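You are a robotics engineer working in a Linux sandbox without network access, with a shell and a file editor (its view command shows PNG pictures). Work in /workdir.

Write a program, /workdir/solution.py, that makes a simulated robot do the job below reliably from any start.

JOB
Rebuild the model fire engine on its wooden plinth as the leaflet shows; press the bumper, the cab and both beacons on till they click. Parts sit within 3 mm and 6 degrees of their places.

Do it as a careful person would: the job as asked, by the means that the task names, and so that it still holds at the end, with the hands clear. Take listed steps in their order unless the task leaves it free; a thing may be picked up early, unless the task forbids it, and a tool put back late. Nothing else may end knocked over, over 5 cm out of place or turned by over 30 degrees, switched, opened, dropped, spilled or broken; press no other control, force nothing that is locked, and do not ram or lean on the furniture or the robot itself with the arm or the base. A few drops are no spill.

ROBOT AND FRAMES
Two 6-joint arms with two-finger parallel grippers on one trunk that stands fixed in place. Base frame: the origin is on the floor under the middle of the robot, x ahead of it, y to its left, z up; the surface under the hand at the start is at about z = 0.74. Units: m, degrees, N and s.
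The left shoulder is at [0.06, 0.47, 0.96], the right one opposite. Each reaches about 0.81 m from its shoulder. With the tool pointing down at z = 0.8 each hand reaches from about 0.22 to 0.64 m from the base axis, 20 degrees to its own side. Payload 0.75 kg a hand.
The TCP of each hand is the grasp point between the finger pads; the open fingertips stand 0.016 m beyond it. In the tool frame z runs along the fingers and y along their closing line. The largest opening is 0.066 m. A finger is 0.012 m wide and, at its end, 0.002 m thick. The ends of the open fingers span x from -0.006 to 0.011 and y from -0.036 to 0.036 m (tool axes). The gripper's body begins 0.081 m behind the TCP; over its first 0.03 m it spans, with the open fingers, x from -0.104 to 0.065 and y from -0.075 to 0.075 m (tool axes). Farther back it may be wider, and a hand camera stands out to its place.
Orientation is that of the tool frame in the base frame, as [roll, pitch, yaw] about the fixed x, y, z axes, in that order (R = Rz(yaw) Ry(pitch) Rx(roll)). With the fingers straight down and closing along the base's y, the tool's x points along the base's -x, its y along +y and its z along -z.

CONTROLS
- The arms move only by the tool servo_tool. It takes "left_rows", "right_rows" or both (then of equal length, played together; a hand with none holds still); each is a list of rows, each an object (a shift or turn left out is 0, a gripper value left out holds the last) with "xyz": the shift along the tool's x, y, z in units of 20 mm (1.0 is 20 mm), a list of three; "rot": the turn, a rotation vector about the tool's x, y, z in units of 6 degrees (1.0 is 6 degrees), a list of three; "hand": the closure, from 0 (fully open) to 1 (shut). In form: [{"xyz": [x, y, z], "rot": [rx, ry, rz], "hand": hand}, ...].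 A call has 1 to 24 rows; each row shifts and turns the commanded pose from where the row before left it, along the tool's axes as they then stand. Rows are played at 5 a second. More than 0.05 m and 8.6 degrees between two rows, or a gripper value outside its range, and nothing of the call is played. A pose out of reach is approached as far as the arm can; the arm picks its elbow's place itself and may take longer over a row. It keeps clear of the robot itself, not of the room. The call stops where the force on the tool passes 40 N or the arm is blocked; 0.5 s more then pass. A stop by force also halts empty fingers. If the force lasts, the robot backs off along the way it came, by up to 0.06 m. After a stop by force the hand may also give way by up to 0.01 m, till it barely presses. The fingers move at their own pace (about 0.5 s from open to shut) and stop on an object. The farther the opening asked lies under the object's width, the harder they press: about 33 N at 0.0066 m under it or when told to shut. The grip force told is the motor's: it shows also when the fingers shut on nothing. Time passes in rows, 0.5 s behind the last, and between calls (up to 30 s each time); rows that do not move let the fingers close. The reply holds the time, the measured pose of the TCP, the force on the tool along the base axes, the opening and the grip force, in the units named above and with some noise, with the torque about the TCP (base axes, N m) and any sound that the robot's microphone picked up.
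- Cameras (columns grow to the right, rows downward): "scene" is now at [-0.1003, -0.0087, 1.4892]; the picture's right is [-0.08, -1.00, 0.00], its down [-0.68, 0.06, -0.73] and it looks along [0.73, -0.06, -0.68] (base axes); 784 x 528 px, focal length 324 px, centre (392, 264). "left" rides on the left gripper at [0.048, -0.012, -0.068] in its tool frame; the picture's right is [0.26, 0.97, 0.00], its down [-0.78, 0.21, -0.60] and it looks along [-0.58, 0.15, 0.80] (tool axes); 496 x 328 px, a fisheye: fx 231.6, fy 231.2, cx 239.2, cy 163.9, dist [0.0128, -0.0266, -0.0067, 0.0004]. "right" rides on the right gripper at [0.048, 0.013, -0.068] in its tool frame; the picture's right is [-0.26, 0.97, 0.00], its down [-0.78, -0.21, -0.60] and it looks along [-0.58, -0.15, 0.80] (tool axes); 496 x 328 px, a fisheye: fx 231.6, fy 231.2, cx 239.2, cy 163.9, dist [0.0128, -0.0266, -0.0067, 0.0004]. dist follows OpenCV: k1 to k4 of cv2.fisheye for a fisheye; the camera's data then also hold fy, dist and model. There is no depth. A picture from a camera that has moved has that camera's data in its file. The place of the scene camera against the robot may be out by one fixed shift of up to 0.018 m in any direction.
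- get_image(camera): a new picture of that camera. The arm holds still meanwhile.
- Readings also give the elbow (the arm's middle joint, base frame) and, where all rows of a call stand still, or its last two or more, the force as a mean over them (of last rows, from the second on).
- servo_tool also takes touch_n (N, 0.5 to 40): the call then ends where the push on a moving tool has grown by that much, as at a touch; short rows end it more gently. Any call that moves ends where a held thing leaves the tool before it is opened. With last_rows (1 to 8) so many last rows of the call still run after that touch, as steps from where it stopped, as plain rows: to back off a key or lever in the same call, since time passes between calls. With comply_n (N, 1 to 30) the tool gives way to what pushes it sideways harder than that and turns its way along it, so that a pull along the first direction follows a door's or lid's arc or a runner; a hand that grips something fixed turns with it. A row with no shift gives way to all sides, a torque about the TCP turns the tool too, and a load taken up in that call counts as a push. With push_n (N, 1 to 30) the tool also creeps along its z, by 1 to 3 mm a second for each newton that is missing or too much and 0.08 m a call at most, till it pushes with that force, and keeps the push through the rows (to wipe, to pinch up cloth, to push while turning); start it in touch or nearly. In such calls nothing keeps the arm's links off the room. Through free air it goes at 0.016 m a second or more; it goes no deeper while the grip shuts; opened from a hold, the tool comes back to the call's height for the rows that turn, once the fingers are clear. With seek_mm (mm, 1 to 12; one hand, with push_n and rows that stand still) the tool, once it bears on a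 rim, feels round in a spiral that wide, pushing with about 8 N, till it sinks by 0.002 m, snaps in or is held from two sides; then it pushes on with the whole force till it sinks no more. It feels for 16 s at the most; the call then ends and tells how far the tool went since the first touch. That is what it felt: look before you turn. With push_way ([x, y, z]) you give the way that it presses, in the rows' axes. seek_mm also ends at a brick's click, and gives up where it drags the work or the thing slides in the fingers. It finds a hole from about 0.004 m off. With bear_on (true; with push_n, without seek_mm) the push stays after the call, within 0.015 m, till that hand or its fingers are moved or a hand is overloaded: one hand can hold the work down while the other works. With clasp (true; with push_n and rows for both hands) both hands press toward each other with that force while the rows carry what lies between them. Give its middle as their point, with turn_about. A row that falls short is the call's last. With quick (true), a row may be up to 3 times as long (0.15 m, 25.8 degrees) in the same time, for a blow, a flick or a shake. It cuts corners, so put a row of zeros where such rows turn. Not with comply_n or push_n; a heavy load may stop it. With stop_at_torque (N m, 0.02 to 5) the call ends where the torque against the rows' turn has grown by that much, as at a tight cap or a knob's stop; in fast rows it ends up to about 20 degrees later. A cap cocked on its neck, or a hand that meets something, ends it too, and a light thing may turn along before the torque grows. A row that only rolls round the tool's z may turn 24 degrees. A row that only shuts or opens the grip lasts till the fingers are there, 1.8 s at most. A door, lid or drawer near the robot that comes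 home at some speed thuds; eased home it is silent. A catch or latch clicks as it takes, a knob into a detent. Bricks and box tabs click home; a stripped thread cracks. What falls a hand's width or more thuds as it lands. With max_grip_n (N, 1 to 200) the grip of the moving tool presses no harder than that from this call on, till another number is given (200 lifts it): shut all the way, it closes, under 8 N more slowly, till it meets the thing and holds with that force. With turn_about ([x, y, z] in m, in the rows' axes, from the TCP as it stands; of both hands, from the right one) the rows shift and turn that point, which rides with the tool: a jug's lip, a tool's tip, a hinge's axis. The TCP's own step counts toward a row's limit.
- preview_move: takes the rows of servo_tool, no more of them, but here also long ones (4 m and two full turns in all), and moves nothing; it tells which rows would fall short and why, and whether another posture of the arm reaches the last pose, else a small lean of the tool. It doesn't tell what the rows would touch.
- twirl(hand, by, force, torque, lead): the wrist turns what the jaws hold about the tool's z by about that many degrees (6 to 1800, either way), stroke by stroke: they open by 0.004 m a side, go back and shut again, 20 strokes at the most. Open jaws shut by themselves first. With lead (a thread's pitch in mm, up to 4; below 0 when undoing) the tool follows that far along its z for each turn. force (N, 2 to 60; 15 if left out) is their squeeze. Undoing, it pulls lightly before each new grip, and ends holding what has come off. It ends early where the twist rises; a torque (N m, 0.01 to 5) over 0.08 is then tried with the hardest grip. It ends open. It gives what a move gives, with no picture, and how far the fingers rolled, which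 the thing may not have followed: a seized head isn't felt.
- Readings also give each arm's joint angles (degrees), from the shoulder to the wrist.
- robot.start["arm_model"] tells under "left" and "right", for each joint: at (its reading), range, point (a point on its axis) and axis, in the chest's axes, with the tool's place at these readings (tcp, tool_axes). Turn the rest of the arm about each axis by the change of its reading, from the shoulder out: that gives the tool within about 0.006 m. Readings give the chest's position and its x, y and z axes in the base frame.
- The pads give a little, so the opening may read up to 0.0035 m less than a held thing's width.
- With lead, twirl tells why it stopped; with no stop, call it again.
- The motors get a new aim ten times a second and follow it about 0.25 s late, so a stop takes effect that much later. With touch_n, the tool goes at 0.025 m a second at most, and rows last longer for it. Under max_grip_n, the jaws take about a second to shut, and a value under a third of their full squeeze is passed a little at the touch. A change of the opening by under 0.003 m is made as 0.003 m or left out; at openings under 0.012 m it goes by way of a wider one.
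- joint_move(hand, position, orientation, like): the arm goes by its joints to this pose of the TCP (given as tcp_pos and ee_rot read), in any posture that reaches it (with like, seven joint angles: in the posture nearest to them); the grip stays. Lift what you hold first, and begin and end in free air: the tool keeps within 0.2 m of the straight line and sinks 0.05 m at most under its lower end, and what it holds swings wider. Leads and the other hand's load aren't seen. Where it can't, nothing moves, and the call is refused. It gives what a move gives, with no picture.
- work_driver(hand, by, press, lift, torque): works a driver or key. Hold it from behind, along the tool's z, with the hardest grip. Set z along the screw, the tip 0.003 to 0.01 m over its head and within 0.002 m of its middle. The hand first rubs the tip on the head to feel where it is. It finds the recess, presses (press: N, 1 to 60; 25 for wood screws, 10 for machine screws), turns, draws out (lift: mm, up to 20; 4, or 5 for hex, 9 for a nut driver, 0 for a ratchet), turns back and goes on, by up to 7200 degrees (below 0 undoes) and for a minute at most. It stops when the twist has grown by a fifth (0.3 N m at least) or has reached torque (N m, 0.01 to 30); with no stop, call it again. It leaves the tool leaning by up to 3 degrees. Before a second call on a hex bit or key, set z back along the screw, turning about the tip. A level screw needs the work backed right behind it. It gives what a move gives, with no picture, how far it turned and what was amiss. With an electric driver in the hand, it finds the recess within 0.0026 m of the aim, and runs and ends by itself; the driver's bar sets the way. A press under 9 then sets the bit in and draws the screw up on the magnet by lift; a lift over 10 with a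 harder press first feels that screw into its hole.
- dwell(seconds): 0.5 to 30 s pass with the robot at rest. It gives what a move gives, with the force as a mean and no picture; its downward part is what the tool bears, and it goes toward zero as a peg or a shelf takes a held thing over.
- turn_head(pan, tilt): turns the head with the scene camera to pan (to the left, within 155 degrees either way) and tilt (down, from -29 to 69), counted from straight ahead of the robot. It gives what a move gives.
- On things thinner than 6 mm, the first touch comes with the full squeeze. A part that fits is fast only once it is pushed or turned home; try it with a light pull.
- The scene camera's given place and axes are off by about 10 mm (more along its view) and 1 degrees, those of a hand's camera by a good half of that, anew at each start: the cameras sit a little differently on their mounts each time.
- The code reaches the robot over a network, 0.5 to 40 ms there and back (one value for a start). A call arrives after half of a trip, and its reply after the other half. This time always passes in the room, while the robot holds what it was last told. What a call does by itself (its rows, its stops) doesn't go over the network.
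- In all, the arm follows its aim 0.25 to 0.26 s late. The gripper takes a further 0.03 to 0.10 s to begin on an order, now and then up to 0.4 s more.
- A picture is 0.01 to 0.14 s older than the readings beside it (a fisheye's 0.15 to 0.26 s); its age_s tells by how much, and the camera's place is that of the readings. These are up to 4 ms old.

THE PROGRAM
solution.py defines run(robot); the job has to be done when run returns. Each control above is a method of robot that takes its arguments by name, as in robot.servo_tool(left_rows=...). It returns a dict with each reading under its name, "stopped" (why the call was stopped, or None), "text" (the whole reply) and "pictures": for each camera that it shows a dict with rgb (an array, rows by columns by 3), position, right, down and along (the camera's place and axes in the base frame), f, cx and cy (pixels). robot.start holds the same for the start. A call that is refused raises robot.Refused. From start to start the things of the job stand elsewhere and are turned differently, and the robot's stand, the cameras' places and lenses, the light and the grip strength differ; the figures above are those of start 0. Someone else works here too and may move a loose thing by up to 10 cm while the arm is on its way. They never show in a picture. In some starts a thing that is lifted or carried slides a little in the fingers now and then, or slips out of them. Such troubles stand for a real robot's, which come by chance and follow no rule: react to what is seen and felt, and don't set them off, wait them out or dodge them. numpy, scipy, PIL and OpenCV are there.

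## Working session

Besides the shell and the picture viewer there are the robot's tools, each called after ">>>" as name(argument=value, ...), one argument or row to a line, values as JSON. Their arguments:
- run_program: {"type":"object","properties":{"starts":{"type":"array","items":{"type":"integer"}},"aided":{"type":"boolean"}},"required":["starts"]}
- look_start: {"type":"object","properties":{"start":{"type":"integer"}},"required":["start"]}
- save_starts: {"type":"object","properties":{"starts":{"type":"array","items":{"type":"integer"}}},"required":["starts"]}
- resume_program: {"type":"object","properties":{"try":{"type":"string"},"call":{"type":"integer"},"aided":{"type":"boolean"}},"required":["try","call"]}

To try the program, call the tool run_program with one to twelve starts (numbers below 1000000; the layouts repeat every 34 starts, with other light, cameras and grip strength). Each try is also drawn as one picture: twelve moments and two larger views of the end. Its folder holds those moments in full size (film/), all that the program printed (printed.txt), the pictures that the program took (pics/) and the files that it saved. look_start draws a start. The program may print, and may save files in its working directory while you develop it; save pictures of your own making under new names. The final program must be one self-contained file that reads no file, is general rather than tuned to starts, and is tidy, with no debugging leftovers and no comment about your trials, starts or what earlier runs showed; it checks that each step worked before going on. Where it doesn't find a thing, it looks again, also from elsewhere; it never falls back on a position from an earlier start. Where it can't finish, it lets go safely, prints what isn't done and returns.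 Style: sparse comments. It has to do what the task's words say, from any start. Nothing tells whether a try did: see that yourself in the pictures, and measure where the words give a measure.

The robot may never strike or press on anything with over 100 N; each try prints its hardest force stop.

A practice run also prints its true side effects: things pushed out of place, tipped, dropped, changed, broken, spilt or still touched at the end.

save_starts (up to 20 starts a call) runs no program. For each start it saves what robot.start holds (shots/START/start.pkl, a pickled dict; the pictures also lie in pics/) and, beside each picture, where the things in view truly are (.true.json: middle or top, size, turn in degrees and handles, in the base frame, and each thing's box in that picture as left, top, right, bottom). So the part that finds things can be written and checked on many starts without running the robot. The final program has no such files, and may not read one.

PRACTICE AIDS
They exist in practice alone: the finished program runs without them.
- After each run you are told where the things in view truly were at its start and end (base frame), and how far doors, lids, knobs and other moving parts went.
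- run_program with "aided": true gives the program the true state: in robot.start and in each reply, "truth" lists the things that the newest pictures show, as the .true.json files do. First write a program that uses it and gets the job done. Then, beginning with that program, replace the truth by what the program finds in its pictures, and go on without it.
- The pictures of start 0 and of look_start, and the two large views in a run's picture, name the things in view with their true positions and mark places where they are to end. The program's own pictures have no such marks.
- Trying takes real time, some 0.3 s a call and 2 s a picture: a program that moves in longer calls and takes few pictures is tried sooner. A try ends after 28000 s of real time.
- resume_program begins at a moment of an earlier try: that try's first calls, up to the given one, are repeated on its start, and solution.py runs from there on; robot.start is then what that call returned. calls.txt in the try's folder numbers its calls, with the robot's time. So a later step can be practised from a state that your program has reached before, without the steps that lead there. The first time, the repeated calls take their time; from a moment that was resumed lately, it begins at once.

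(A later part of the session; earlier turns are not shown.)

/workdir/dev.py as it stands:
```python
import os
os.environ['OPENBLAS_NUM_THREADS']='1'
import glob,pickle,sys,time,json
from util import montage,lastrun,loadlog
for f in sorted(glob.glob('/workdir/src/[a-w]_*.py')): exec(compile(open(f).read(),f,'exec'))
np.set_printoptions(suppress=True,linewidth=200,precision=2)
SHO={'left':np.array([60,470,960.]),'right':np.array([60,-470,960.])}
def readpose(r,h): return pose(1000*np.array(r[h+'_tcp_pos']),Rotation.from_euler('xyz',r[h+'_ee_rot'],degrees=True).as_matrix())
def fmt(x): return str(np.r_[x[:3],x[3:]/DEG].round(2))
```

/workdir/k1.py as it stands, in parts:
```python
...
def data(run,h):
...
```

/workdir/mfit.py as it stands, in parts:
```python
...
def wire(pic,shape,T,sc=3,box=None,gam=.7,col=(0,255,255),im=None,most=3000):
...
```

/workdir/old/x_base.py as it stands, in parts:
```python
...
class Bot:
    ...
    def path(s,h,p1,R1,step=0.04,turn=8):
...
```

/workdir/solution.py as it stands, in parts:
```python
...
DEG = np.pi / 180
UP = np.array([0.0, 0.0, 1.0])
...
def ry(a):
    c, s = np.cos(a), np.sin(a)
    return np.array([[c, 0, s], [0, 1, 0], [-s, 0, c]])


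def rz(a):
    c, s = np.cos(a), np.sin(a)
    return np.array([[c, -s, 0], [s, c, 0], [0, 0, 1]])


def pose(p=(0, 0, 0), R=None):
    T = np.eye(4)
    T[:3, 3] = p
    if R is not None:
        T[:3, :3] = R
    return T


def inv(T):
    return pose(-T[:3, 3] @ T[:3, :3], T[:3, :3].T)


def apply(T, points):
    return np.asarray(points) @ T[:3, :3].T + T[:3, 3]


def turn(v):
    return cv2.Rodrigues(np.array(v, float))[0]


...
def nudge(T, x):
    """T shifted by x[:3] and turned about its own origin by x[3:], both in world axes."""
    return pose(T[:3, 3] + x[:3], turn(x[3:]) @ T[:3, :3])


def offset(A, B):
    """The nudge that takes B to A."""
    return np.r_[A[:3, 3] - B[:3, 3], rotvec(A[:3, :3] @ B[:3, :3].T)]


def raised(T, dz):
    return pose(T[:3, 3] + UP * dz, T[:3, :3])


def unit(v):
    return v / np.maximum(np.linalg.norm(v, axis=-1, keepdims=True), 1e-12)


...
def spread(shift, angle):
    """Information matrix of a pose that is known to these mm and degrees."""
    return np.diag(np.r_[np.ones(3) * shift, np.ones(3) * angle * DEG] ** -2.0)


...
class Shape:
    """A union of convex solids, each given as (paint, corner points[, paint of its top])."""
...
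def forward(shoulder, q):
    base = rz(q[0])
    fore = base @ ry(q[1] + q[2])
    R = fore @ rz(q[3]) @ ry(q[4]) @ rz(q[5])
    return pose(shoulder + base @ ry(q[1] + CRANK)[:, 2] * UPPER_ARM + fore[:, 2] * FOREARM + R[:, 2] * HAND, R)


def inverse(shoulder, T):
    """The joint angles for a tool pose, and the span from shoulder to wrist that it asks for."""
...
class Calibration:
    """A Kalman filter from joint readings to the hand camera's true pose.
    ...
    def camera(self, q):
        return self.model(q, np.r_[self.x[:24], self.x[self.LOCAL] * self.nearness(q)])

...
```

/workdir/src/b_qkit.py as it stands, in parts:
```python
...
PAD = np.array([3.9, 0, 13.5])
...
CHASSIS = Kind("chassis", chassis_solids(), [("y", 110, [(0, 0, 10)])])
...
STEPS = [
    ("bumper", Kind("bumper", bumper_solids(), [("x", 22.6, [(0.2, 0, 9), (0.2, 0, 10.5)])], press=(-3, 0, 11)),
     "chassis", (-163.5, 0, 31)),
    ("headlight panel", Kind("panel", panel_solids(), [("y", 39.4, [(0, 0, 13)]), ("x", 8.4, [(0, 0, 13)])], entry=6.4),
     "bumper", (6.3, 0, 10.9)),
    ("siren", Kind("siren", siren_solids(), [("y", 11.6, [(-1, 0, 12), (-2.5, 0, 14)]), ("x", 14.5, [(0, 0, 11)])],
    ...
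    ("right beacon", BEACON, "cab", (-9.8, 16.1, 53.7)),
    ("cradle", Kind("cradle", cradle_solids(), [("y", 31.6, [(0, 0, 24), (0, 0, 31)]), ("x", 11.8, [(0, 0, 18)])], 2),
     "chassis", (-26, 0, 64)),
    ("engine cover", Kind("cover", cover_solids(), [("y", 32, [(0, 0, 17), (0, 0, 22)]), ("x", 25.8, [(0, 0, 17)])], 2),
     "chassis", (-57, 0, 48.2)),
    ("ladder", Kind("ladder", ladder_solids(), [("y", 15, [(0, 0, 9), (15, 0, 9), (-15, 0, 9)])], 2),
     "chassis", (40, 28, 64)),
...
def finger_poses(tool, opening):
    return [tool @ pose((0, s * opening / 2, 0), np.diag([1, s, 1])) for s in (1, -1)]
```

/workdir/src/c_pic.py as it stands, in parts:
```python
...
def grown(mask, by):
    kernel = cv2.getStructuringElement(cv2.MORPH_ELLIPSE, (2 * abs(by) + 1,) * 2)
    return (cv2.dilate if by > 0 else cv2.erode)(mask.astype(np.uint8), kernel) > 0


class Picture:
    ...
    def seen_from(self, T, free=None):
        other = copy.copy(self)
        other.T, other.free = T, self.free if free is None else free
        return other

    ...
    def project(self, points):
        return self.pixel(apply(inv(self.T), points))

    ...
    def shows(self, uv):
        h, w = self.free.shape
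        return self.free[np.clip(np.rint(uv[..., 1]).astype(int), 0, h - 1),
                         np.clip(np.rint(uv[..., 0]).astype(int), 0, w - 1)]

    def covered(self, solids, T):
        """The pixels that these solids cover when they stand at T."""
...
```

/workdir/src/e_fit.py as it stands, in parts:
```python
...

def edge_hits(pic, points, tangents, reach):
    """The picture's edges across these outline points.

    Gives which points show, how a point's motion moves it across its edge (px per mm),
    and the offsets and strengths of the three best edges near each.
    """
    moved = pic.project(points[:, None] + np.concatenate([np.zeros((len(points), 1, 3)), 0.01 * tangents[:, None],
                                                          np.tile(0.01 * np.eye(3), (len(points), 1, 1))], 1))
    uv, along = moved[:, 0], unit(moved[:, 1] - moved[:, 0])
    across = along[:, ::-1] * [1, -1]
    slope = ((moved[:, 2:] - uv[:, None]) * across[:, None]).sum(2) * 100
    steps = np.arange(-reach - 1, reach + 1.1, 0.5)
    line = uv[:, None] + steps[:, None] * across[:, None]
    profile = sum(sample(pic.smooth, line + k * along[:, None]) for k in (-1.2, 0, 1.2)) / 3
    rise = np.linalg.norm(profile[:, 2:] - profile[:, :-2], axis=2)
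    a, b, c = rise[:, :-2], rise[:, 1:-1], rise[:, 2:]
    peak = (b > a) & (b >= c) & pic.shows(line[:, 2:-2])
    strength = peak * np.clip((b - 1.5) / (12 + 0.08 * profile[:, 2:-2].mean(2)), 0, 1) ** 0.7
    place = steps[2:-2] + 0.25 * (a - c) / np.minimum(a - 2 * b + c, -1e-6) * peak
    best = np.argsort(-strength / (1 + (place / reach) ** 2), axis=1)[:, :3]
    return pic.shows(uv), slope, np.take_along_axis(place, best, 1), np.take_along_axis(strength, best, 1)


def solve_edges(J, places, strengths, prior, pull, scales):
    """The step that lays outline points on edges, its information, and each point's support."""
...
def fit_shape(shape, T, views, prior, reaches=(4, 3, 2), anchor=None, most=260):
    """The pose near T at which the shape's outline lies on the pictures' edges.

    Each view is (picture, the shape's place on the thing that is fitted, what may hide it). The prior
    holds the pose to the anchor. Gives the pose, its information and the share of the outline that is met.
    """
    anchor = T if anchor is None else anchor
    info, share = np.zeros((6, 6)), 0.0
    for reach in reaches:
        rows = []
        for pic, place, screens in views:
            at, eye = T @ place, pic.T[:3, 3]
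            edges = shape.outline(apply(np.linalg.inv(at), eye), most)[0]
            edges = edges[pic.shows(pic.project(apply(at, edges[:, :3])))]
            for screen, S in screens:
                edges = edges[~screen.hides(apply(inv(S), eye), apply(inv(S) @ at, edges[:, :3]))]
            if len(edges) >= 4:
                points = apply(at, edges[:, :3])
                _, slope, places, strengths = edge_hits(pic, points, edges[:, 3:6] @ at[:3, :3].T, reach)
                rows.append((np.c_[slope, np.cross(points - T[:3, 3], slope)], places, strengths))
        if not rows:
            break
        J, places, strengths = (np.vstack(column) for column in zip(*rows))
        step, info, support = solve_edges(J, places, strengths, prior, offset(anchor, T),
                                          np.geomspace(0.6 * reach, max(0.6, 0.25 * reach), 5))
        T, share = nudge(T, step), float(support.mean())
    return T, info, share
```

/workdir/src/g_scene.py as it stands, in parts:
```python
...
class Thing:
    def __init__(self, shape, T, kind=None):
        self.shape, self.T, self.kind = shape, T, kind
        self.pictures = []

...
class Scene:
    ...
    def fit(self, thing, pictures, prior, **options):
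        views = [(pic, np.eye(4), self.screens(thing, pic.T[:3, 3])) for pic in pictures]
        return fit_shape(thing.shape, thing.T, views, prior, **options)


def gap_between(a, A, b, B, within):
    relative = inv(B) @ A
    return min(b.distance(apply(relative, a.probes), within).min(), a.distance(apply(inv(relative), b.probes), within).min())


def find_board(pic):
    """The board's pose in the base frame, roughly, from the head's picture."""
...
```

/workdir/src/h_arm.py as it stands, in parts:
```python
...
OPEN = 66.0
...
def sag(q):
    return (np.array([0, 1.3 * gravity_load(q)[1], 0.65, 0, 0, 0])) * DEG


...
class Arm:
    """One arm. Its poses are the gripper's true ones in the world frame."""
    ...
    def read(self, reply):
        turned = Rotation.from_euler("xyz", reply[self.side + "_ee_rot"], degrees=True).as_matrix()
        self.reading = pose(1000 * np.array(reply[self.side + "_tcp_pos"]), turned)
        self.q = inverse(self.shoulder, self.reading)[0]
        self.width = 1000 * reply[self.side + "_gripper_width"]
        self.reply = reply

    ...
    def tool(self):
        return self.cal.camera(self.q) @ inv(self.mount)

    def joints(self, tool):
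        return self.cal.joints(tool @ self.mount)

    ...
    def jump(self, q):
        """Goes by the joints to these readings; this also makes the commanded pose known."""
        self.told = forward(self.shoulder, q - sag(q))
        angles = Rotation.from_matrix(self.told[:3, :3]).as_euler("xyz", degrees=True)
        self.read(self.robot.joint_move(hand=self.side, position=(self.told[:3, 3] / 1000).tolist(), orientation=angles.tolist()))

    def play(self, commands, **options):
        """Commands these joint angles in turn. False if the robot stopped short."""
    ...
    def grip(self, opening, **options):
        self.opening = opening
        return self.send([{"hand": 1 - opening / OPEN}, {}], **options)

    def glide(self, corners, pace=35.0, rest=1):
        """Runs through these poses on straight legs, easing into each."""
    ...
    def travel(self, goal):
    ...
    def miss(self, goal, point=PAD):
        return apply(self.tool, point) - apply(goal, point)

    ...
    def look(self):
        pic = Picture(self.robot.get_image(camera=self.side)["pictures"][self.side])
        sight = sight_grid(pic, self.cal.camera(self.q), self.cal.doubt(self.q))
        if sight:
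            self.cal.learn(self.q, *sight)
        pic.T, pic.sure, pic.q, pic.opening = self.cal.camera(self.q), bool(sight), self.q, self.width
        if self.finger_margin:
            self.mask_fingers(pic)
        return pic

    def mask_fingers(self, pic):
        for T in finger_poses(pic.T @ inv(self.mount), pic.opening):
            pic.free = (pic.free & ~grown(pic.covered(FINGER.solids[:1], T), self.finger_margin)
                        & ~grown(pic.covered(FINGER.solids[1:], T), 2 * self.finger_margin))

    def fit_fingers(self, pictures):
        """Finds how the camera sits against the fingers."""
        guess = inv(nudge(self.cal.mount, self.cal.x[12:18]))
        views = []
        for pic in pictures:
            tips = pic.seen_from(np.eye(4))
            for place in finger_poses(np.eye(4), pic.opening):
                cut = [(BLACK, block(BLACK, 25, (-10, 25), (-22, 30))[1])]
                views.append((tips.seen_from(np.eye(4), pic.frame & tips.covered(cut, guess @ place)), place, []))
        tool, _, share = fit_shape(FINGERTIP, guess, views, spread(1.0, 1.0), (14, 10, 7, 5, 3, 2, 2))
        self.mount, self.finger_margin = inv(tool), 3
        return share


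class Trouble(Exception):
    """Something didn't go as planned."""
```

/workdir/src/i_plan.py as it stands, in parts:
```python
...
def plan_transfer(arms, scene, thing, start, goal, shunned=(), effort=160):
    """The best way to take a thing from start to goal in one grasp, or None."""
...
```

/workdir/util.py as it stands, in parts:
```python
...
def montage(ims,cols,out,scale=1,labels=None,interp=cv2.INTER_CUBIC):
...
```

```bash
cd /workdir; python3 - <<'E'
s=open('src/e_fit.py').read()
s=s.replace("solve_edges(J, places, strengths, prior, offset(anchor, T),\n                                          np.geomspace","solve_edges(J, places, strengths, ALIKE * prior, offset(anchor, T),\n                                          np.geomspace")
s=s.replace("return T, info, share","return T, info / ALIKE, share")
s=s.replace("def edge_hits(","ALIKE = 10.0  # so many neighbouring edge points err together\n\n\ndef edge_hits(",1)
open('src/e_fit.py','w').write(s)
s=open('src/h_arm.py').read()
s=s.replace("spread(1.0, 1.0), (14","spread(2.5, 2.5), (14")
open('src/h_arm.py','w').write(s)
s=open('src/b_qkit.py').read()
a=s.index('    ("cradle", Kind'); b=s.index('    ("engine cover"'); c=s.index('    ("ladder", Kind')
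s=s[:a]+s[b:c]+s[a:b]+s[c:]
open('src/b_qkit.py','w').write(s)
s=open('src/g_scene.py').read()
s=s.replace('''def gap_between(''','''def resting(shape, T):
    """The pose in which a thing with T's lower face lies there: flat, or across the board's edge."""
    down = np.argmax(np.abs(T[2, :3]))
    normal = T[:3, down] * np.sign(T[2, down])
    R = turn(unit(np.cross(normal, UP)) * np.arccos(min(normal[2], 1))) @ T[:3, :3]
    centre = apply(T, shape.middle)
    beyond = np.abs(centre[:2]) - BOARD
    tips = [np.eye(3)]
    if -1 < beyond.max() < shape.radius:
        away = unit(np.maximum(beyond, 0) if beyond.min() > 0 else np.eye(2)[beyond.argmax()]) * np.sign(centre[:2])
        tips = [turn(np.cross(UP, [*away, 0]) * a * DEG) for a in range(30)]
    points = (shape.probes - shape.middle) @ np.swapaxes(np.array(tips) @ R, 1, 2)
    out = (np.abs(points[..., :2] + centre[:2]) - BOARD).max(2)
    heights = (np.clip(-8 * out, TABLE, 0) - points[..., 2]).max(1)
    k = np.argmin(heights + 0.002 * np.arange(len(tips)))
    return pose([*centre[:2], heights[k]], tips[k] @ R) @ pose(-shape.middle)


def rest_prior(thing, shift, angle):
    """How a thing at rest can be off: freely along the table, hardly at all in height and tilt."""
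    beyond = (np.abs(thing.centre[:2]) - BOARD).max()
    if np.abs(thing.T[2, :3]).max() < 0.9998 or abs(beyond) < 4:
        return spread(np.array([shift, shift, 1.0]), np.array([2.5, 2.5, angle]))
    return spread(np.array([shift, shift, 0.1]), np.array([0.1, 0.1, angle]))


def gap_between(''',1)
open('src/g_scene.py','w').write(s)
E
cat > src/m_job.py <<'E'


# The job

class Load:
    def __init__(self, thing, place, width):
        self.thing, self.place, self.width = thing, place, width


def camera_pose(target, distance, heading, tilt):
    """A tool-like frame whose z looks at the target from this far, tilted toward the heading."""
    R = rz(heading * DEG) @ ry(np.pi - tilt * DEG)
    return pose(np.array(target) - R[:, 2] * distance, R)


class Builder:
    def __init__(self, robot):
        self.robot, self.scene, self.arms, self.parts = robot, Scene(), [], {}

    def start(self):
        self.arms = [Arm(self.robot, side, pose(), self.scene) for side in ("left", "right")]
        for arm in self.arms:
            arm.jump(inverse(arm.shoulder, raised(arm.reading, max(1000 - arm.reading[2, 3], 5)))[0])
            self.park(arm)
        board = None
        for pan, tilt in ((-4, 52), (10, 45), (-20, 45), (0, 62)):
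            self.robot.turn_head(pan=pan, tilt=tilt)
            self.overview = Picture(self.robot.get_image(camera="scene")["pictures"]["scene"])
            board = find_board(self.overview)
            if board is not None:
                break
        else:
            raise Trouble("the work board isn't in sight")
        for arm in self.arms:
            arm.cal = Calibration(arm.shoulder, arm.mount, inv(board))
        self.overview.T = inv(board) @ self.overview.told

    def park(self, arm):
        home = pose((290, 480 * arm.outward, 990), ry(np.pi))
        if arm.cal.sightings:
            arm.travel(arm.cal.camera(inverse(arm.shoulder, home)[0]) @ inv(arm.mount))
        else:
            count = int(np.linalg.norm(offset(home, arm.reading)[:3]) / 30) + 2
            q0, q1 = arm.q, inverse(arm.shoulder, home)[0]
            arm.play([q0 + (q1 - q0) * u - sag(q1) for u in np.linspace(0, 1, count)])

    def view(self, arm, target, distance, heading, tilt):
        """The tool pose from which the camera looks at the target."""
        frame = camera_pose(target, distance, heading, tilt)
        return frame @ pose(R=ry(36 * DEG)) @ pose(-arm.mount[:3, 3])

    def survey(self, arm):
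        s, pictures = arm.outward, []
        for x, y, distance, heading, tilt in SURVEY:
            arm.travel(self.view(arm, (x, s * y, 0), distance, s * heading, tilt))
            pictures.append(arm.look())
        arm.grip(20)
        arm.fit_fingers(pictures[-4:] + [arm.look()])
        arm.grip(OPEN)
        for pic in pictures:
            arm.mask_fingers(pic)
        self.park(arm)
        return pictures

    def check(self, thing, pic, shift=2.0, angle=3.0, reaches=(5, 3, 2)):
        """Refits a loose thing with a new picture."""
        thing.pictures = thing.pictures[-3:] + [pic]
        thing.T, _, share = self.scene.fit(thing, thing.pictures, rest_prior(thing, shift, angle), reaches=reaches)
        return share

    def pick(self, thing, plan):
        arm = plan.arm
        thing.T = thing.T @ plan.pick_spin
        arm.grip(OPEN)
        arm.travel(raised(thing.T @ plan.grasp, 40))
        self.check(thing, arm.look())
        arm.grip(plan.opening)
        arm.glide([raised(thing.T @ plan.grasp, 14)])
        arm.settle(raised(thing.T @ plan.grasp, 10), within=1.0)
        self.check(thing, arm.look(), reaches=(3, 2))
        for dz in (5, 1.5):
            arm.step(raised(thing.T @ plan.grasp, dz))
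        arm.settle(thing.T @ plan.grasp, within=0.8)
        self.check(thing, arm.look(), reaches=(3, 2))
        place = inv(arm.tool) @ thing.T
        arm.grip(0, max_grip_n=25)
        load = arm.load = Load(thing, self.squared(place, plan.grasp), arm.width)
        self.in_hand(arm, arm.look())
        arm.glide([raised(arm.tool, 25)], pace=12)
        self.in_hand(arm, arm.look())

    @staticmethod
    def squared(place, grasp):
        """Where a part at this place in the hand comes to lie when the jaws have closed on it."""
        middle = apply(grasp, PAD)
        axis, at = place[:3, :3] @ grasp[:3, 1], apply(place, middle)
        R = turn(np.cross(axis, [0, 1, 0])) @ place[:3, :3]
        return pose(at * [1, 0, 1], R) @ pose(-middle)

    def in_hand(self, arm, pic):
        load = arm.load
        view = pic.seen_from(arm.mount)
        load.place, _, share = fit_shape(load.thing.shape, load.place, [(view, np.eye(4), [])],
                                         spread(np.array([0.4, 0.3, 0.3]), 0.7), (4, 3, 2))
        return share

    def seat(self, step):
        return self.parts[step[2]].T @ pose(step[3])

    def watch(self, step, pic, arm):
        """Refits the chassis and the carrier of this step."""
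        if arm.load:
            pic = pic.seen_from(pic.T, pic.free & ~grown(pic.covered(arm.load.thing.shape.solids, arm.tool @ arm.load.place), 3))
        chassis = self.parts["chassis"]
        before = chassis.T
        chassis.pictures = chassis.pictures[-2:] + [pic]
        chassis.T = self.scene.fit(chassis, chassis.pictures, rest_prior(chassis, 1.0, 0.5), reaches=(3, 2), most=700)[0]
        for name, *_ in STEPS:
            if name in self.done:
                self.parts[name].T = chassis.T @ inv(before) @ self.parts[name].T
        if step[2] != "chassis":
            carrier = self.parts[step[2]]
            carrier.T = self.scene.fit(carrier, [pic], spread(np.array([0.3, 0.3, 0.1]), np.array([0.1, 0.1, 0.3])), reaches=(3, 2))[0]


SURVEY = [(-120, 370, 215, 0, 10), (40, 400, 215, 20, 15), (200, 340, 230, 0, 20), (60, 230, 230, -60, 10),
          (-110, 200, 200, -100, 5), (-80, 40, 215, -70, 25), (90, 90, 260, -45, 25), (-20, 300, 190, -40, 30)]
E
cat > src/x_log.py <<'E'


import pickle, time, traceback
np.set_printoptions(suppress=True, linewidth=220, precision=2)
LOG=[]; NOTES=[]
def fmt(x): return ' '.join('%.2f'%v for v in np.r_[x[:3],x[3:]/DEG])
def note(*a): NOTES.append('[%d] '%len(LOG)+' '.join(str(x) for x in a))
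class Spy:
    def __init__(s,robot):
        s.robot=robot; s.start=robot.start; s.Refused=robot.Refused; s.truth={}; s.n=0; s.see(robot.start); s.cpu=0
    def see(s,r):
        for t in r.get('truth') or []:
            k=t['name']
            if 'beacon' in k:
                ks=[n for n in s.truth if 'beacon' in n]
                d=[np.linalg.norm(np.array(s.truth[n]['centre'])-t['centre']) for n in ks]
                k=ks[int(np.argmin(d))] if ks and (min(d)<.005 or len(ks)==2) else 'amber beacon %d'%len(ks)
            s.truth[k]=t
    def __getattr__(s,name):
        def call(**kw):
            r=getattr(s.robot,name)(**kw); s.see(r); d=dict(r)
            if r.get('pictures'):
                d['pictures']={}
                for c,p in r['pictures'].items(): s.n+=1; d['pictures'][c]={k:v for k,v in p.items() if k!='rgb'}; d['pictures'][c]['n']=s.n
            LOG.append((name,kw,d))
            odd=[l for l in r.get('text','').split('\n') if l and not l.startswith(('time','left','right','chest','head'))]
            if name!='get_image' and (odd or r.get('stopped')): note('   >>',name,r.get('stopped'),odd)
            return r
        return call
NAMES={'bumper':'front bumper','headlight panel':'headlight panel','siren':'siren','bell':'brass bell','interior':'cab interior','cab':'fire engine cab','left beacon':'amber beacon 0','right beacon':'amber beacon 1','cradle':'boom cradle','engine cover':'engine cover','ladder':'yellow ladder','locker':'tool locker','turret':'boom turret','main boom':'main boom','basket boom':'basket boom','basket':'rescue basket','chassis':'fire engine chassis'}
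SHOTS=[]
_look=Arm.look
def look(self):
    g=self.cal.camera(self.q); p=_look(self); p.n=self.robot.n
    if not p.sure or np.abs(offset(p.T,g)[:3]).max()>1.5: note('   look',self.side,p.n,p.sure,fmt(offset(p.T,g)))
    SHOTS.append(dict(n=p.n,side=self.side,T=p.T,mount=self.mount,opening=p.opening,call=len(LOG),things=[(t.kind.name,t.T) for t in self.scene.things if t.kind],load=(self.load.thing.kind.name,self.load.place) if self.load else None))
    return p
Arm.look=look
_settle=Arm.settle
def settle(self,goal,point=PAD,**k):
    n=len(LOG); m=self.miss(goal,point); r=_settle(self,goal,point,**k); note('   settle',r,len(LOG)-n,m,'->',self.miss(goal,point),offset(self.tool,goal)[3:]/DEG,'trim',self.trim/DEG); return r
Arm.settle=settle
def dump(extra=None):
    pickle.dump(dict(log=LOG,shots=SHOTS,extra=extra),open('log.pkl','wb')); open('notes.txt','w').write('\n'.join(NOTES)+'\n')
def truth_pose(b,name):
    t=b.robot.truth[NAMES[name]]; return b.W@pose([*np.array(t['centre'][:2])*1000,t['foot_top_z'][0]*1000],rz(t['yaw']*DEG))
def aided_start(b):
    b.start(); ch=b.robot.truth['fire engine chassis']; R=rz(((ch['yaw']+180)%180-90)*DEG); b.W=inv(pose(np.r_[ch['centre'][:2],.748]*1000-R@[72,0,0],R))
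    b.scene.things.append(Thing(Shape([(WHITE,np.array([(230+x,y,z-8) for x,z in ((0,0),(100,285),(200,0)) for y in (-215,215)]))],4),pose()))
    b.parts['chassis']=Thing(CHASSIS.shape,truth_pose(b,'chassis'),CHASSIS); b.scene.things.append(b.parts['chassis']); b.done=[]
    pics=[p for arm in b.arms for p in b.survey(arm)]
    for arm in b.arms: note(arm.side,'sightings',arm.cal.sightings,'mount vs kin',fmt(offset(arm.mount,nudge(arm.cal.mount,arm.cal.x[12:18]))))
    c=b.parts['chassis']; T0=c.T; c.pictures=[p for p in pics if np.linalg.norm(p.T[:2,3]-c.T[:2,3])<260]
    c.T,_,sh=b.scene.fit(c,c.pictures,rest_prior(c,4,2),reaches=(6,4,3,2),most=700); note('chassis',fmt(offset(c.T,T0)),sh,c.T[:2,3])
    b.W=c.T@inv(T0)@b.W
    for n,k,*_ in STEPS:
        if NAMES[n] in b.robot.truth:
            b.parts[n]=Thing(k.shape,resting(k.shape,truth_pose(b,n)),k); b.scene.things.append(b.parts[n])
    for n,k,*_ in STEPS:
        if n in b.parts:
            t=b.parts[n]; T0=t.T; t.pictures=sorted([p for p in pics if p.shows(p.project(t.centre))],key=lambda p:np.linalg.norm(p.T[:3,3]-t.centre))[:3]
            t.T,_,sh=b.scene.fit(t,t.pictures,rest_prior(t,4,3),reaches=(7,5,3,2)); t.T=resting(k.shape,t.T); note(n,len(t.pictures),fmt(offset(t.T,T0)),'%.2f'%sh)
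_in_hand=Builder.in_hand
def in_hand(self,arm,pic):
    P=arm.load.place; r=_in_hand(self,arm,pic); note('   in hand',pic.n,fmt(offset(arm.load.place,P)),'share %.2f'%r,'width %.1f'%arm.width,arm.reply[arm.side+'_grasp_force']); return r
Builder.in_hand=in_hand
_check=Builder.check
def check(self,thing,pic,**k):
    P=thing.T; r=_check(self,thing,pic,**k); note('   check',pic.n,fmt(offset(thing.T,P)),'share %.2f'%r); return r
Builder.check=check
E
cat > src/y1.py <<'E'


def run(robot):
    b=Builder(Spy(robot))
    try:
        aided_start(b); L,R=b.arms
        for step in STEPS:
            n=step[0]
            if n not in b.parts or n in ('right beacon',): continue
            t=b.parts[n]; arm,other=(L,R) if t.T[1,3]>0 else (R,L)
            p=plan_transfer([arm],b.scene,t,t.T,t.T); note(n,p and (p.cost,p.opening))
            if not p or p.cost>6: continue
            b.pick(t,p); home=t.T@inv(arm.load.place); s=arm.outward
            show=pose((-60,s*20,230),rz(-s*np.pi/2)@ry(np.pi-85*DEG))
            k=max((pose(R=rz(a)) for a in (0,np.pi/2,-np.pi/2,np.pi*.9)),key=lambda k:-abs(arm.joints(show@k)[5]-arm.q[5])); show=show@k
            arm.travel(show); b.in_hand(arm,arm.look())
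            for dx in ((0,) if t.shape.radius<70 else (-60,60)):
                T=arm.tool@arm.load.place; c=apply(T,[dx,0,0]); nrm=-T[:3,2]
                az=np.degrees(np.arctan2(-nrm[1],-nrm[0])); tl=np.degrees(np.arccos(np.clip(nrm[2],-1,1)))
                far=b.view(other,c,175,az,min(tl,100)); near=b.view(other,c,122,az,min(tl,100))
                other.glide([far,near],rest=2); pic=other.look(); note('UNDER',n,pic.n); other.glide([far])
            other.glide([b.view(other,(-60,-s*150,200),175,s*90,50)])
            arm.travel(raised(home,15)); arm.settle(raised(home,1.5),within=1); arm.grip(p.opening); arm.load=None; t.pictures=[]
            arm.glide([raised(arm.tool,50)]); b.park(arm); b.park(other)
    except Exception: note(traceback.format_exc()); print(traceback.format_exc())
    finally: dump()
E
cat > mk.sh <<'E'
#!/bin/bash
cd /workdir; cat src/[a-w]_*.py $(for f in "$@"; do echo src/$f.py; done) > solution.py; python3 -m py_compile solution.py
E
cat > fake.py <<'E'
"""a perfect dummy robot, to catch slips of the pen"""
import os; os.environ['OPENBLAS_NUM_THREADS']='1'
import sys,pickle,json,numpy as np
ns={}; exec(compile(open('/workdir/solution.py').read(),'solution.py','exec'),ns); globals().update({k:v for k,v in ns.items() if k[:2]!='__'})
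class Fake:
    Refused=ValueError
    def __init__(s,n):
        s.start=pickle.load(open('/workdir/shots/%d/start.pkl'%n,'rb')); s.r=dict(s.start,pictures={})
        s.start['truth']=[t for c in('scene','left','right') for t in json.load(open('/workdir/shots/%d/pics/000_%s.true.json'%(n,c)))['things']]
        s.T={h:pose(1000*np.array(s.r[h+'_tcp_pos']),Rotation.from_euler('xyz',s.r[h+'_ee_rot'],degrees=True).as_matrix()) for h in('left','right')}
    def rep(s):
        for h,T in s.T.items():
            sh=np.array([60,470 if h=='left' else -470,960.]); q=inverse(sh,T)[0]; T=forward(sh,q+sag(q))
            s.r[h+'_tcp_pos']=(T[:3,3]/1000).tolist(); s.r[h+'_ee_rot']=Rotation.from_matrix(T[:3,:3]).as_euler('xyz',degrees=True).tolist()
        return dict(s.r)
    def joint_move(s,hand,position,orientation): s.T[hand]=pose(1000*np.array(position),Rotation.from_euler('xyz',orientation,degrees=True).as_matrix()); return s.rep()
    def servo_tool(s,**k):
        for h in s.T:
            for r in k.get(h+'_rows',[]):
                x,w=np.array(r.get('xyz',[0,0,0]))*20,np.array(r.get('rot',[0,0,0]))*6; assert np.linalg.norm(x)<=50 and np.linalg.norm(w)<=8.6
                s.T[h]=s.T[h]@pose(x,turn(w*DEG))
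                if 'hand' in r: s.r[h+'_gripper_width']=max(.066*(1-r['hand']),.012)
        return s.rep()
    def turn_head(s,**k): return s.rep()
    def dwell(s,**k): return s.rep()
    def get_image(s,camera): return dict(pictures={camera:s.start['pictures'][camera]},text='',stopped=None)
os.makedirs('/tmp/fk',exist_ok=True); os.chdir('/tmp/fk'); ns['sight_grid']=lambda pic,g,d:(g,spread(.2,.1))
run(Fake(int(sys.argv[1])))
E
./mk.sh x_log y1 && time python3 fake.py 8; grep -v "^\[[0-9]*\]    " /tmp/fk/notes.txt | tail -32
```

```text
[46] bumper (np.float64(0.02307586536115587), np.float64(38.6))
[84] UNDER bumper 26
[102] headlight panel (np.float64(2.5023447673833656), np.float64(55.4))
[141] UNDER headlight panel 33
[160] siren (np.float64(0.8484375387104031), np.float64(19.6))
[198] UNDER siren 40
[216] bell (np.float64(4.907308348963672e-05), 32)
[254] UNDER bell 47
[272] interior (np.float64(0.4377216497362736), np.float64(58.6))
[310] UNDER interior 54
[328] cab (np.float64(0.044236433078931506), 66.0)
[366] UNDER cab 61
[384] left beacon (np.float64(0.0007866203748370596), 32)
[422] UNDER left beacon 68
[440] engine cover (np.float64(0.5534852221670538), np.float64(48.0))
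[478] UNDER engine cover 75
[496] cradle (np.float64(0.030623249520929867), np.float64(47.6))
[535] UNDER cradle 82
[553] ladder (np.float64(0.5482305689942604), 32)
[591] UNDER ladder 89
[609] locker (np.float64(0.015893369143161917), 32)
[648] UNDER locker 96
[666] turret (np.float64(0.0007357577462713013), np.float64(37.2))
[705] UNDER turret 103
[723] main boom (np.float64(0.030615974058396347), 32)
[762] UNDER main boom 110
[765] UNDER main boom 111
[784] basket boom (np.float64(0.01923165641413911), 32)
[823] UNDER basket boom 118
[826] UNDER basket boom 119
[845] basket (np.float64(0.01238080699697965), np.float64(52.0))
[884] UNDER basket 126
real	0m17.071s
user	0m16.923s
sys	0m0.192s
```

>>> run_program(
  starts=[8,18],
  aided=true,
)

```text
start 8: the program ran to its end; ended at 884 s after 561 calls; force stops 0; side effects: none; picture: runs/012_start8/film.png
truly, at the start (base frame, m): fire engine chassis middle [0.505, -0.054, 0.784], turned -91.0 degrees; headlight panel middle [0.678, 0.242, 0.749], turned -12.0 degrees; brass bell middle [0.509, 0.285, 0.756], turned -63.0 degrees; siren middle [0.504, 0.247, 0.758], turned -115.0 degrees; cab interior middle [0.571, 0.396, 0.763], turned -92.0 degrees; engine cover middle [0.387, 0.396, 0.759], turned -130.0 degrees; tool locker middle [0.478, -0.31, 0.755], turned -9.0 degrees; yellow ladder middle [0.65, -0.392, 0.747], turned -162.0 degrees; boom cradle middle [0.309, -0.329, 0.767], turned 71.0 degrees; boom turret middle [0.459, -0.456, 0.764], turned -5.0 degrees; main boom middle [0.395, -0.058, 0.758], turned -88.0 degrees; basket boom middle [0.325, -0.067, 0.754], turned -90.0 degrees; rescue basket middle [0.355, -0.403, 0.76], turned 40.0 degrees; front bumper middle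 [0.575, 0.3, 0.756], turned 91.0 degrees; fire engine cab middle [0.438, 0.284, 0.778], turned 108.0 degrees; amber beacon middle [0.338, 0.215, 0.755], turned -151.0 degrees
truly, at the end (base frame, m): fire engine chassis middle [0.505, -0.054, 0.784], turned -91.0 degrees; headlight panel middle [0.677, 0.242, 0.749], turned -13.0 degrees; siren middle [0.579, 0.259, 0.758], turned -136.0 degrees; cab interior middle [0.571, 0.396, 0.762], turned -91.0 degrees; engine cover middle [0.387, 0.397, 0.758], turned -128.0 degrees; tool locker middle [0.477, -0.31, 0.755], turned -9.0 degrees; yellow ladder middle [0.649, -0.392, 0.747], turned -163.0 degrees; boom cradle middle [0.308, -0.329, 0.767], turned 71.0 degrees; boom turret middle [0.46, -0.456, 0.764], turned -4.0 degrees; main boom middle [0.396, -0.058, 0.758], turned -88.0 degrees; basket boom middle [0.326, -0.066, 0.754], turned -90.0 degrees; rescue basket middle [0.354, -0.403, 0.76], turned 40.0 degrees; front bumper middle [0.575, 0.299, 0.756], turned 91.0 degrees; fire engine cab middle [0.437, 0.284, 0.778], turned 107.0 degrees

start 18: the program ran to its end; ended at 897 s after 560 calls; force stops 0; side effects: none; picture: runs/012_start18/film.png
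truly, at the start (base frame, m): fire engine chassis middle [0.49, -0.066, 0.784], turned -89.0 degrees; headlight panel middle [0.621, 0.234, 0.749], turned 25.0 degrees; brass bell middle [0.527, 0.259, 0.756], turned -149.0 degrees; siren middle [0.549, 0.298, 0.758], turned -23.0 degrees; cab interior middle [0.287, 0.248, 0.765], turned -125.0 degrees; engine cover middle [0.407, 0.217, 0.761], turned -32.0 degrees; tool locker middle [0.549, -0.384, 0.755], turned 104.0 degrees; yellow ladder middle [0.496, -0.385, 0.755], turned 102.0 degrees; boom cradle middle [0.353, -0.438, 0.767], turned -2.0 degrees; boom turret middle [0.357, -0.361, 0.764], turned 132.0 degrees; main boom middle [0.38, -0.072, 0.758], turned -87.0 degrees; basket boom middle [0.311, -0.083, 0.754], turned -88.0 degrees; rescue basket middle [0.483, -0.475, 0.76], turned 131.0 degrees; front bumper middle [0.501, 0.196, 0.756], turned -93.0 degrees; fire engine cab middle [0.38, 0.343, 0.778], turned -33.0 degrees; amber beacon middle [0.347, 0.175, 0.755], turned 139.0 degrees
truly, at the end (base frame, m): fire engine chassis middle [0.49, -0.066, 0.784], turned -89.0 degrees; headlight panel middle [0.618, 0.233, 0.749], turned 24.0 degrees; siren middle [0.548, 0.298, 0.758], turned -23.0 degrees; cab interior middle [0.286, 0.248, 0.765], turned -125.0 degrees; engine cover middle [0.407, 0.217, 0.761], turned -32.0 degrees; tool locker middle [0.549, -0.384, 0.755], turned 104.0 degrees; yellow ladder middle [0.496, -0.385, 0.755], turned 102.0 degrees; boom cradle middle [0.353, -0.44, 0.767], turned -2.0 degrees; boom turret middle [0.357, -0.36, 0.764], turned 132.0 degrees; main boom middle [0.381, -0.07, 0.758], turned -86.0 degrees; basket boom middle [0.311, -0.083, 0.754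], turned -89.0 degrees; rescue basket middle [0.483, -0.476, 0.76], turned 130.0 degrees; front bumper middle [0.501, 0.197, 0.756], turned -94.0 degrees; fire engine cab middle [0.38, 0.344, 0.778], turned -33.0 degrees
```

```bash
cd /workdir; cat runs/012_start8/printed.txt | tail -5; head -75 runs/012_start8/notes.txt | cut -c1-190; grep -c "settle False" runs/012_start*/notes.txt; grep -c "settle True" runs/012_start*/notes.txt; grep UNDER runs/012_start8/notes.txt | tr '\n' ' '
```

```text
[8]    look left 2 True 3.50 9.42 5.42 -4.93 0.77 -2.39
[10]    look left 3 True -0.57 4.23 0.06 0.40 0.30 -0.26
[12]    look left 4 True 0.80 3.34 -2.00 0.07 0.03 -0.23
[14]    look left 5 True 1.05 -1.92 0.70 0.03 0.13 0.05
[28]    look right 11 True 1.48 4.70 -3.19 1.35 2.11 0.97
[30]    look right 12 True 0.75 -3.13 1.40 -0.19 -0.04 0.00
[32]    look right 13 True 0.98 -2.10 -0.67 0.18 0.03 0.09
[46] left sightings 9 mount vs kin -0.02 -1.57 0.18 0.29 0.15 -1.62
[46] right sightings 9 mount vs kin 0.52 -0.75 1.15 -0.34 0.08 0.21
[46] chassis 0.36 0.07 0.02 -0.00 -0.01 -0.02 0.6887839910860808 [72.36  0.07]
[46] bumper 3 1.51 0.56 0.00 -0.00 -0.00 0.43 0.81
[46] headlight panel 3 1.66 0.28 0.00 -0.00 -0.00 -0.02 0.75
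[46] siren 3 0.46 1.35 0.00 -0.00 0.00 -0.51 0.52
[46] bell 3 1.08 0.65 -0.00 0.00 0.00 0.01 0.74
[46] interior 3 0.84 0.93 -0.19 1.00 0.02 0.08 0.66
[46] cab 3 0.36 1.02 -0.00 0.00 0.00 -0.08 0.60
[46] left beacon 3 -0.33 1.33 0.00 -0.00 0.00 -0.05 0.74
[46] right beacon 3 -0.38 0.82 0.00 0.00 0.00 -0.01 0.76
[46] engine cover 3 0.31 1.50 -0.42 1.00 0.37 1.11 0.78
[46] cradle 3 -1.72 -0.27 0.00 -0.00 0.00 -0.27 0.84
[46] ladder 3 -0.16 -0.95 0.00 0.00 -0.00 -0.16 0.71
[46] locker 3 -0.56 -0.05 0.00 -0.00 0.00 -0.38 0.93
[46] turret 3 -1.00 -0.31 0.00 -0.00 -0.00 -0.03 0.81
[46] main boom 2 -0.58 0.73 0.00 0.00 -0.00 -0.57 0.78
[46] basket boom 3 -1.24 1.61 0.00 0.00 0.00 -0.01 0.90
[46] basket 3 -1.78 -0.13 0.00 0.00 -0.00 -0.53 0.81
[46] bumper (np.float64(0.12397563290583616), np.float64(38.6))
[49]    check 20 -0.06 0.04 0.01 -0.00 0.00 -0.05 share 0.79
[52]    settle True 1 [ 3.05 -0.4   6.96] -> [-0.11 -0.53 -0.26] [ 0.18  0.27 -0.04] trim [ 0.03 -0.12  0.2   0.    0.    0.  ]
[53]    check 21 0.08 -0.00 -0.00 -0.00 -0.00 -0.02 share 0.77
[56]    settle True 1 [ 0.37 -0.21  2.91] -> [-0.44  0.61 -0.47] [ 0.28  0.04 -0.11] trim [ 0.03 -0.05  0.35  0.   -0.2   0.  ]
[57]    check 22 0.01 0.08 -0.01 -0.00 -0.00 -0.01 share 0.72
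[59]    in hand 23 0.13 0.20 0.00 0.25 -0.00 0.18 share 0.54 width 21.9 22.8
[61]    in hand 24 0.21 0.06 0.02 0.11 -0.08 -0.03 share 0.55 width 21.9 22.6
[64]    in hand 25 0.56 0.03 0.01 0.03 -0.21 -0.05 share 0.57 width 21.9 22.6
[66] UNDER bumper 26
[73]    settle True 3 [ 0.23  0.99 14.7 ] -> [ 0.53 -0.48 -0.68] [-0.05 -0.17 -0.36] trim [-0.06  0.1  -0.03  0.    0.12  0.  ]
[77] headlight panel (np.float64(2.914081883476428), np.float64(55.4))
[81]    look left 27 False 0.00 0.00 0.00 0.00 0.00 0.00
[81]    check 27 -0.17 0.05 0.00 -0.00 -0.00 -0.05 share 0.73
[88]    settle True 5 [-0.6  -2.99  4.24] -> [ 0.47 -0.28 -0.17] [ 0.07 -0.11 -0.15] trim [ 0.04 -0.17  0.28  0.    0.08  0.05]
[89]    look left 28 False 0.00 0.00 0.00 0.00 0.00 0.00
[89]    check 28 -0.10 -0.05 0.01 0.00 -0.00 -0.01 share 0.63
[92]    settle True 1 [0.95 0.34 3.25] -> [ 0.1  -0.34  0.03] [-0.15  0.02  0.05] trim [ 0.01 -0.11  0.29  0.   -0.   -0.03]
[93]    look left 29 False 0.00 0.00 0.00 0.00 0.00 0.00
[93]    check 29 -0.11 -0.02 -0.00 0.00 -0.00 -0.26 share 0.55
[95]    look left 30 False 0.00 0.00 0.00 0.00 0.00 0.00
[95]    in hand 30 -0.13 0.06 -0.04 0.03 -0.01 0.02 share 0.63 width 38.9 23.4
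[97]    look left 31 False 0.00 0.00 0.00 0.00 0.00 0.00
[97]    in hand 31 -0.00 0.05 -0.01 -0.00 -0.07 0.06 share 0.67 width 38.9 22.8
[100]    in hand 32 0.04 0.05 0.01 0.02 -0.15 0.06 share 0.63 width 38.9 22.5
[102] UNDER headlight panel 33
[112]    settle True 6 [-1.26 -0.44 14.43] -> [-0.83  0.18 -1.19] [0.03 0.12 0.02] trim [-0.05  0.14 -0.03  0.    0.23  0.07]
[117] siren (np.float64(0.8243748968644198), np.float64(19.6))
[121]    check 34 -0.09 0.06 0.00 -0.00 -0.00 -0.36 share 0.40
[129]    settle True 6 [ 1.86 -0.09  5.22] -> [-0.77  0.2  -0.69] [ 0.36  0.02 -0.5 ] trim [ 0.1   0.07  0.16  0.   -0.18 -0.01]
[130]    look left 35 True 1.51 -0.90 1.17 -0.09 -0.28 -0.01
[130]    check 35 -0.35 0.21 0.00 0.00 -0.00 -0.04 share 0.31
[133]    settle True 1 [0.01 1.56 1.01] -> [0.75 0.02 0.43] [-0.07  0.2  -0.02] trim [-0.03  0.11  0.13 -0.25 -0.09 -0.01]
[134]    look left 36 False 0.00 0.00 0.00 0.00 0.00 0.00
[134]    check 36 0.05 -0.16 -0.00 0.00 -0.00 -0.03 share 0.16
[136]    in hand 37 -0.00 0.00 -0.00 0.00 0.00 0.00 share 0.03 width 0.0 15.5
[138]    in hand 38 -0.00 -0.00 -0.00 0.00 0.00 -0.00 share 0.23 width 0.0 15.7
[141]    in hand 39 -0.00 -0.00 -0.00 -0.00 0.00 -0.00 share 0.04 width 0.0 15.6
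[143] UNDER siren 40
[149]    settle True 2 [-0.49 -0.55 14.38] -> [-0.33 -0.68 -1.44] [0.04 0.36 0.05] trim [ 0.06  0.04  0.34 -0.25 -0.23 -0.01]
[154] bell (np.float64(0.00033228863514575167), 32)
[157]    check 41 -0.17 -0.06 0.00 -0.00 -0.00 0.02 share 0.73
[161]    settle True 2 [1.6  0.56 4.95] -> [-0.32  0.06 -0.81] [-0.09 -0.04 -0.02] trim [-0.02  0.11  0.15 -0.25  0.16 -0.01]
[162]    check 42 -0.08 -0.04 0.00 -0.00 0.00 0.04 share 0.75
[167]    settle True 3 [ 0.24 -0.68  1.54] -> [-0.33  0.54 -0.89] [ 0.14  0.28 -0.05] trim [ 0.11 -0.11  0.5  -0.32 -0.15 -0.01]
[168]    check 43 0.06 0.10 0.00 -0.00 0.00 0.06 share 0.73
[170]    in hand 44 0.14 0.01 0.04 0.00 -0.09 -0.00 share 0.68 width 11.2 22.8
[172]    in hand 45 0.10 -0.01 0.03 -0.02 -0.06 -0.00 share 0.73 width 11.2 23.2
[175]    in hand 46 0.09 -0.03 0.03 -0.05 -0.04 -0.00 share 0.63 width 11.2 23.8
runs/012_start18/notes.txt:0
runs/012_start8/notes.txt:0
runs/012_start18/notes.txt:45
runs/012_start8/notes.txt:45
[66] UNDER bumper 26 [102] UNDER headlight panel 33 [143] UNDER siren 40 [177] UNDER bell 47 [213] UNDER interior 54 [247] UNDER cab 61 [278] UNDER left beacon 68 [309] UNDER engine cover 75 [344] UNDER cradle 82 [375] UNDER ladder 89 [405] UNDER locker 96 [436] UNDER turret 103 [468] UNDER main boom 110 [471] UNDER main boom 111 [510] UNDER basket boom 118 [513] UNDER basket boom 119 [551] UNDER basket 126 
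```

```bash
cd /workdir; cat >> dev.py <<'E'
KINDS={k.name:k for k in [CHASSIS]+[s[1] for s in STEPS]}
class Run:
    def __init__(s,d):
        s.d=d if os.path.isdir(d) else sorted(glob.glob('/workdir/runs/'+d+'*'))[-1]; D=pickle.load(open(s.d+'/log.pkl','rb')); s.log,s.extra=D['log'],D['extra']; s.shots={x['n']:x for x in D['shots']}
        s.data={p['n']:(c,p) for _,_,r in s.log for c,p in (r.get('pictures') or {}).items()}
        s.files=sorted(f for f in glob.glob(s.d+'/pics/*.png') if '/000_' not in f)
    def pic(s,n,mask=True):
        c,p=s.data[n]; pic=Picture(dict(p,rgb=cv2.imread(s.files[n-1])[:,:,::-1].copy())); pic.n=n
        if n in s.shots:
            x=s.shots[n]; pic.T=x['T']; pic.opening=x['opening']; pic.side=c
            pic.mount=[y for y in s.shots.values() if y['side']==c][-1]['mount']
            if mask:
                a=Arm.__new__(Arm); a.mount=pic.mount; a.finger_margin=3; a.mask_fingers(pic)
        return pic
    def show(s,n,sc=2,only=None):
        from mfit import wire
        pic=s.pic(n,False); x=s.shots.get(n); im=cv2.resize((255*np.clip(pic.rgb/255*1.15,0,1)**.7).astype(np.uint8),None,fx=sc,fy=sc,interpolation=cv2.INTER_CUBIC)
        if not x or only==(): return im
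        tool=pic.T@inv(pic.mount)
        for F in finger_poses(tool,x['opening']): im=wire(pic,FINGERTIP,F,sc,im=im,col=(255,0,255)) if np.linalg.det(F)>0 else wire(pic,Shape([(0,FINGER.solids[0][1]*[1,-1,1])]),F@np.diag([1,-1,1,1]),sc,im=im,col=(255,0,255))
        pic=s.pic(n)
        for k,T in x['things']:
            if x['load'] and k==x['load'][0] or only and k not in only: continue
            if apply(inv(pic.T),T[:3,3])[2]>-50: im=wire(pic,KINDS[k].shape,T,sc,im=im)
        if x['load']: im=wire(pic,KINDS[x['load'][0]].shape,tool@x['load'][1],sc,im=im,col=(255,255,0))
        return im
E
cat > t2.py <<'E'
from dev import *
r=Run('012_start8'); ims=[]; ns=[26,33,47,54,61,68,75,82,89,96,103,110,111,118,119,126]
for n in ns: ims.append(r.show(n,2,())[130:530,240:720])
montage(ims,4,'v/a.png',labels=ns)
E
python3 t2.py
```

```text
(no output)
```

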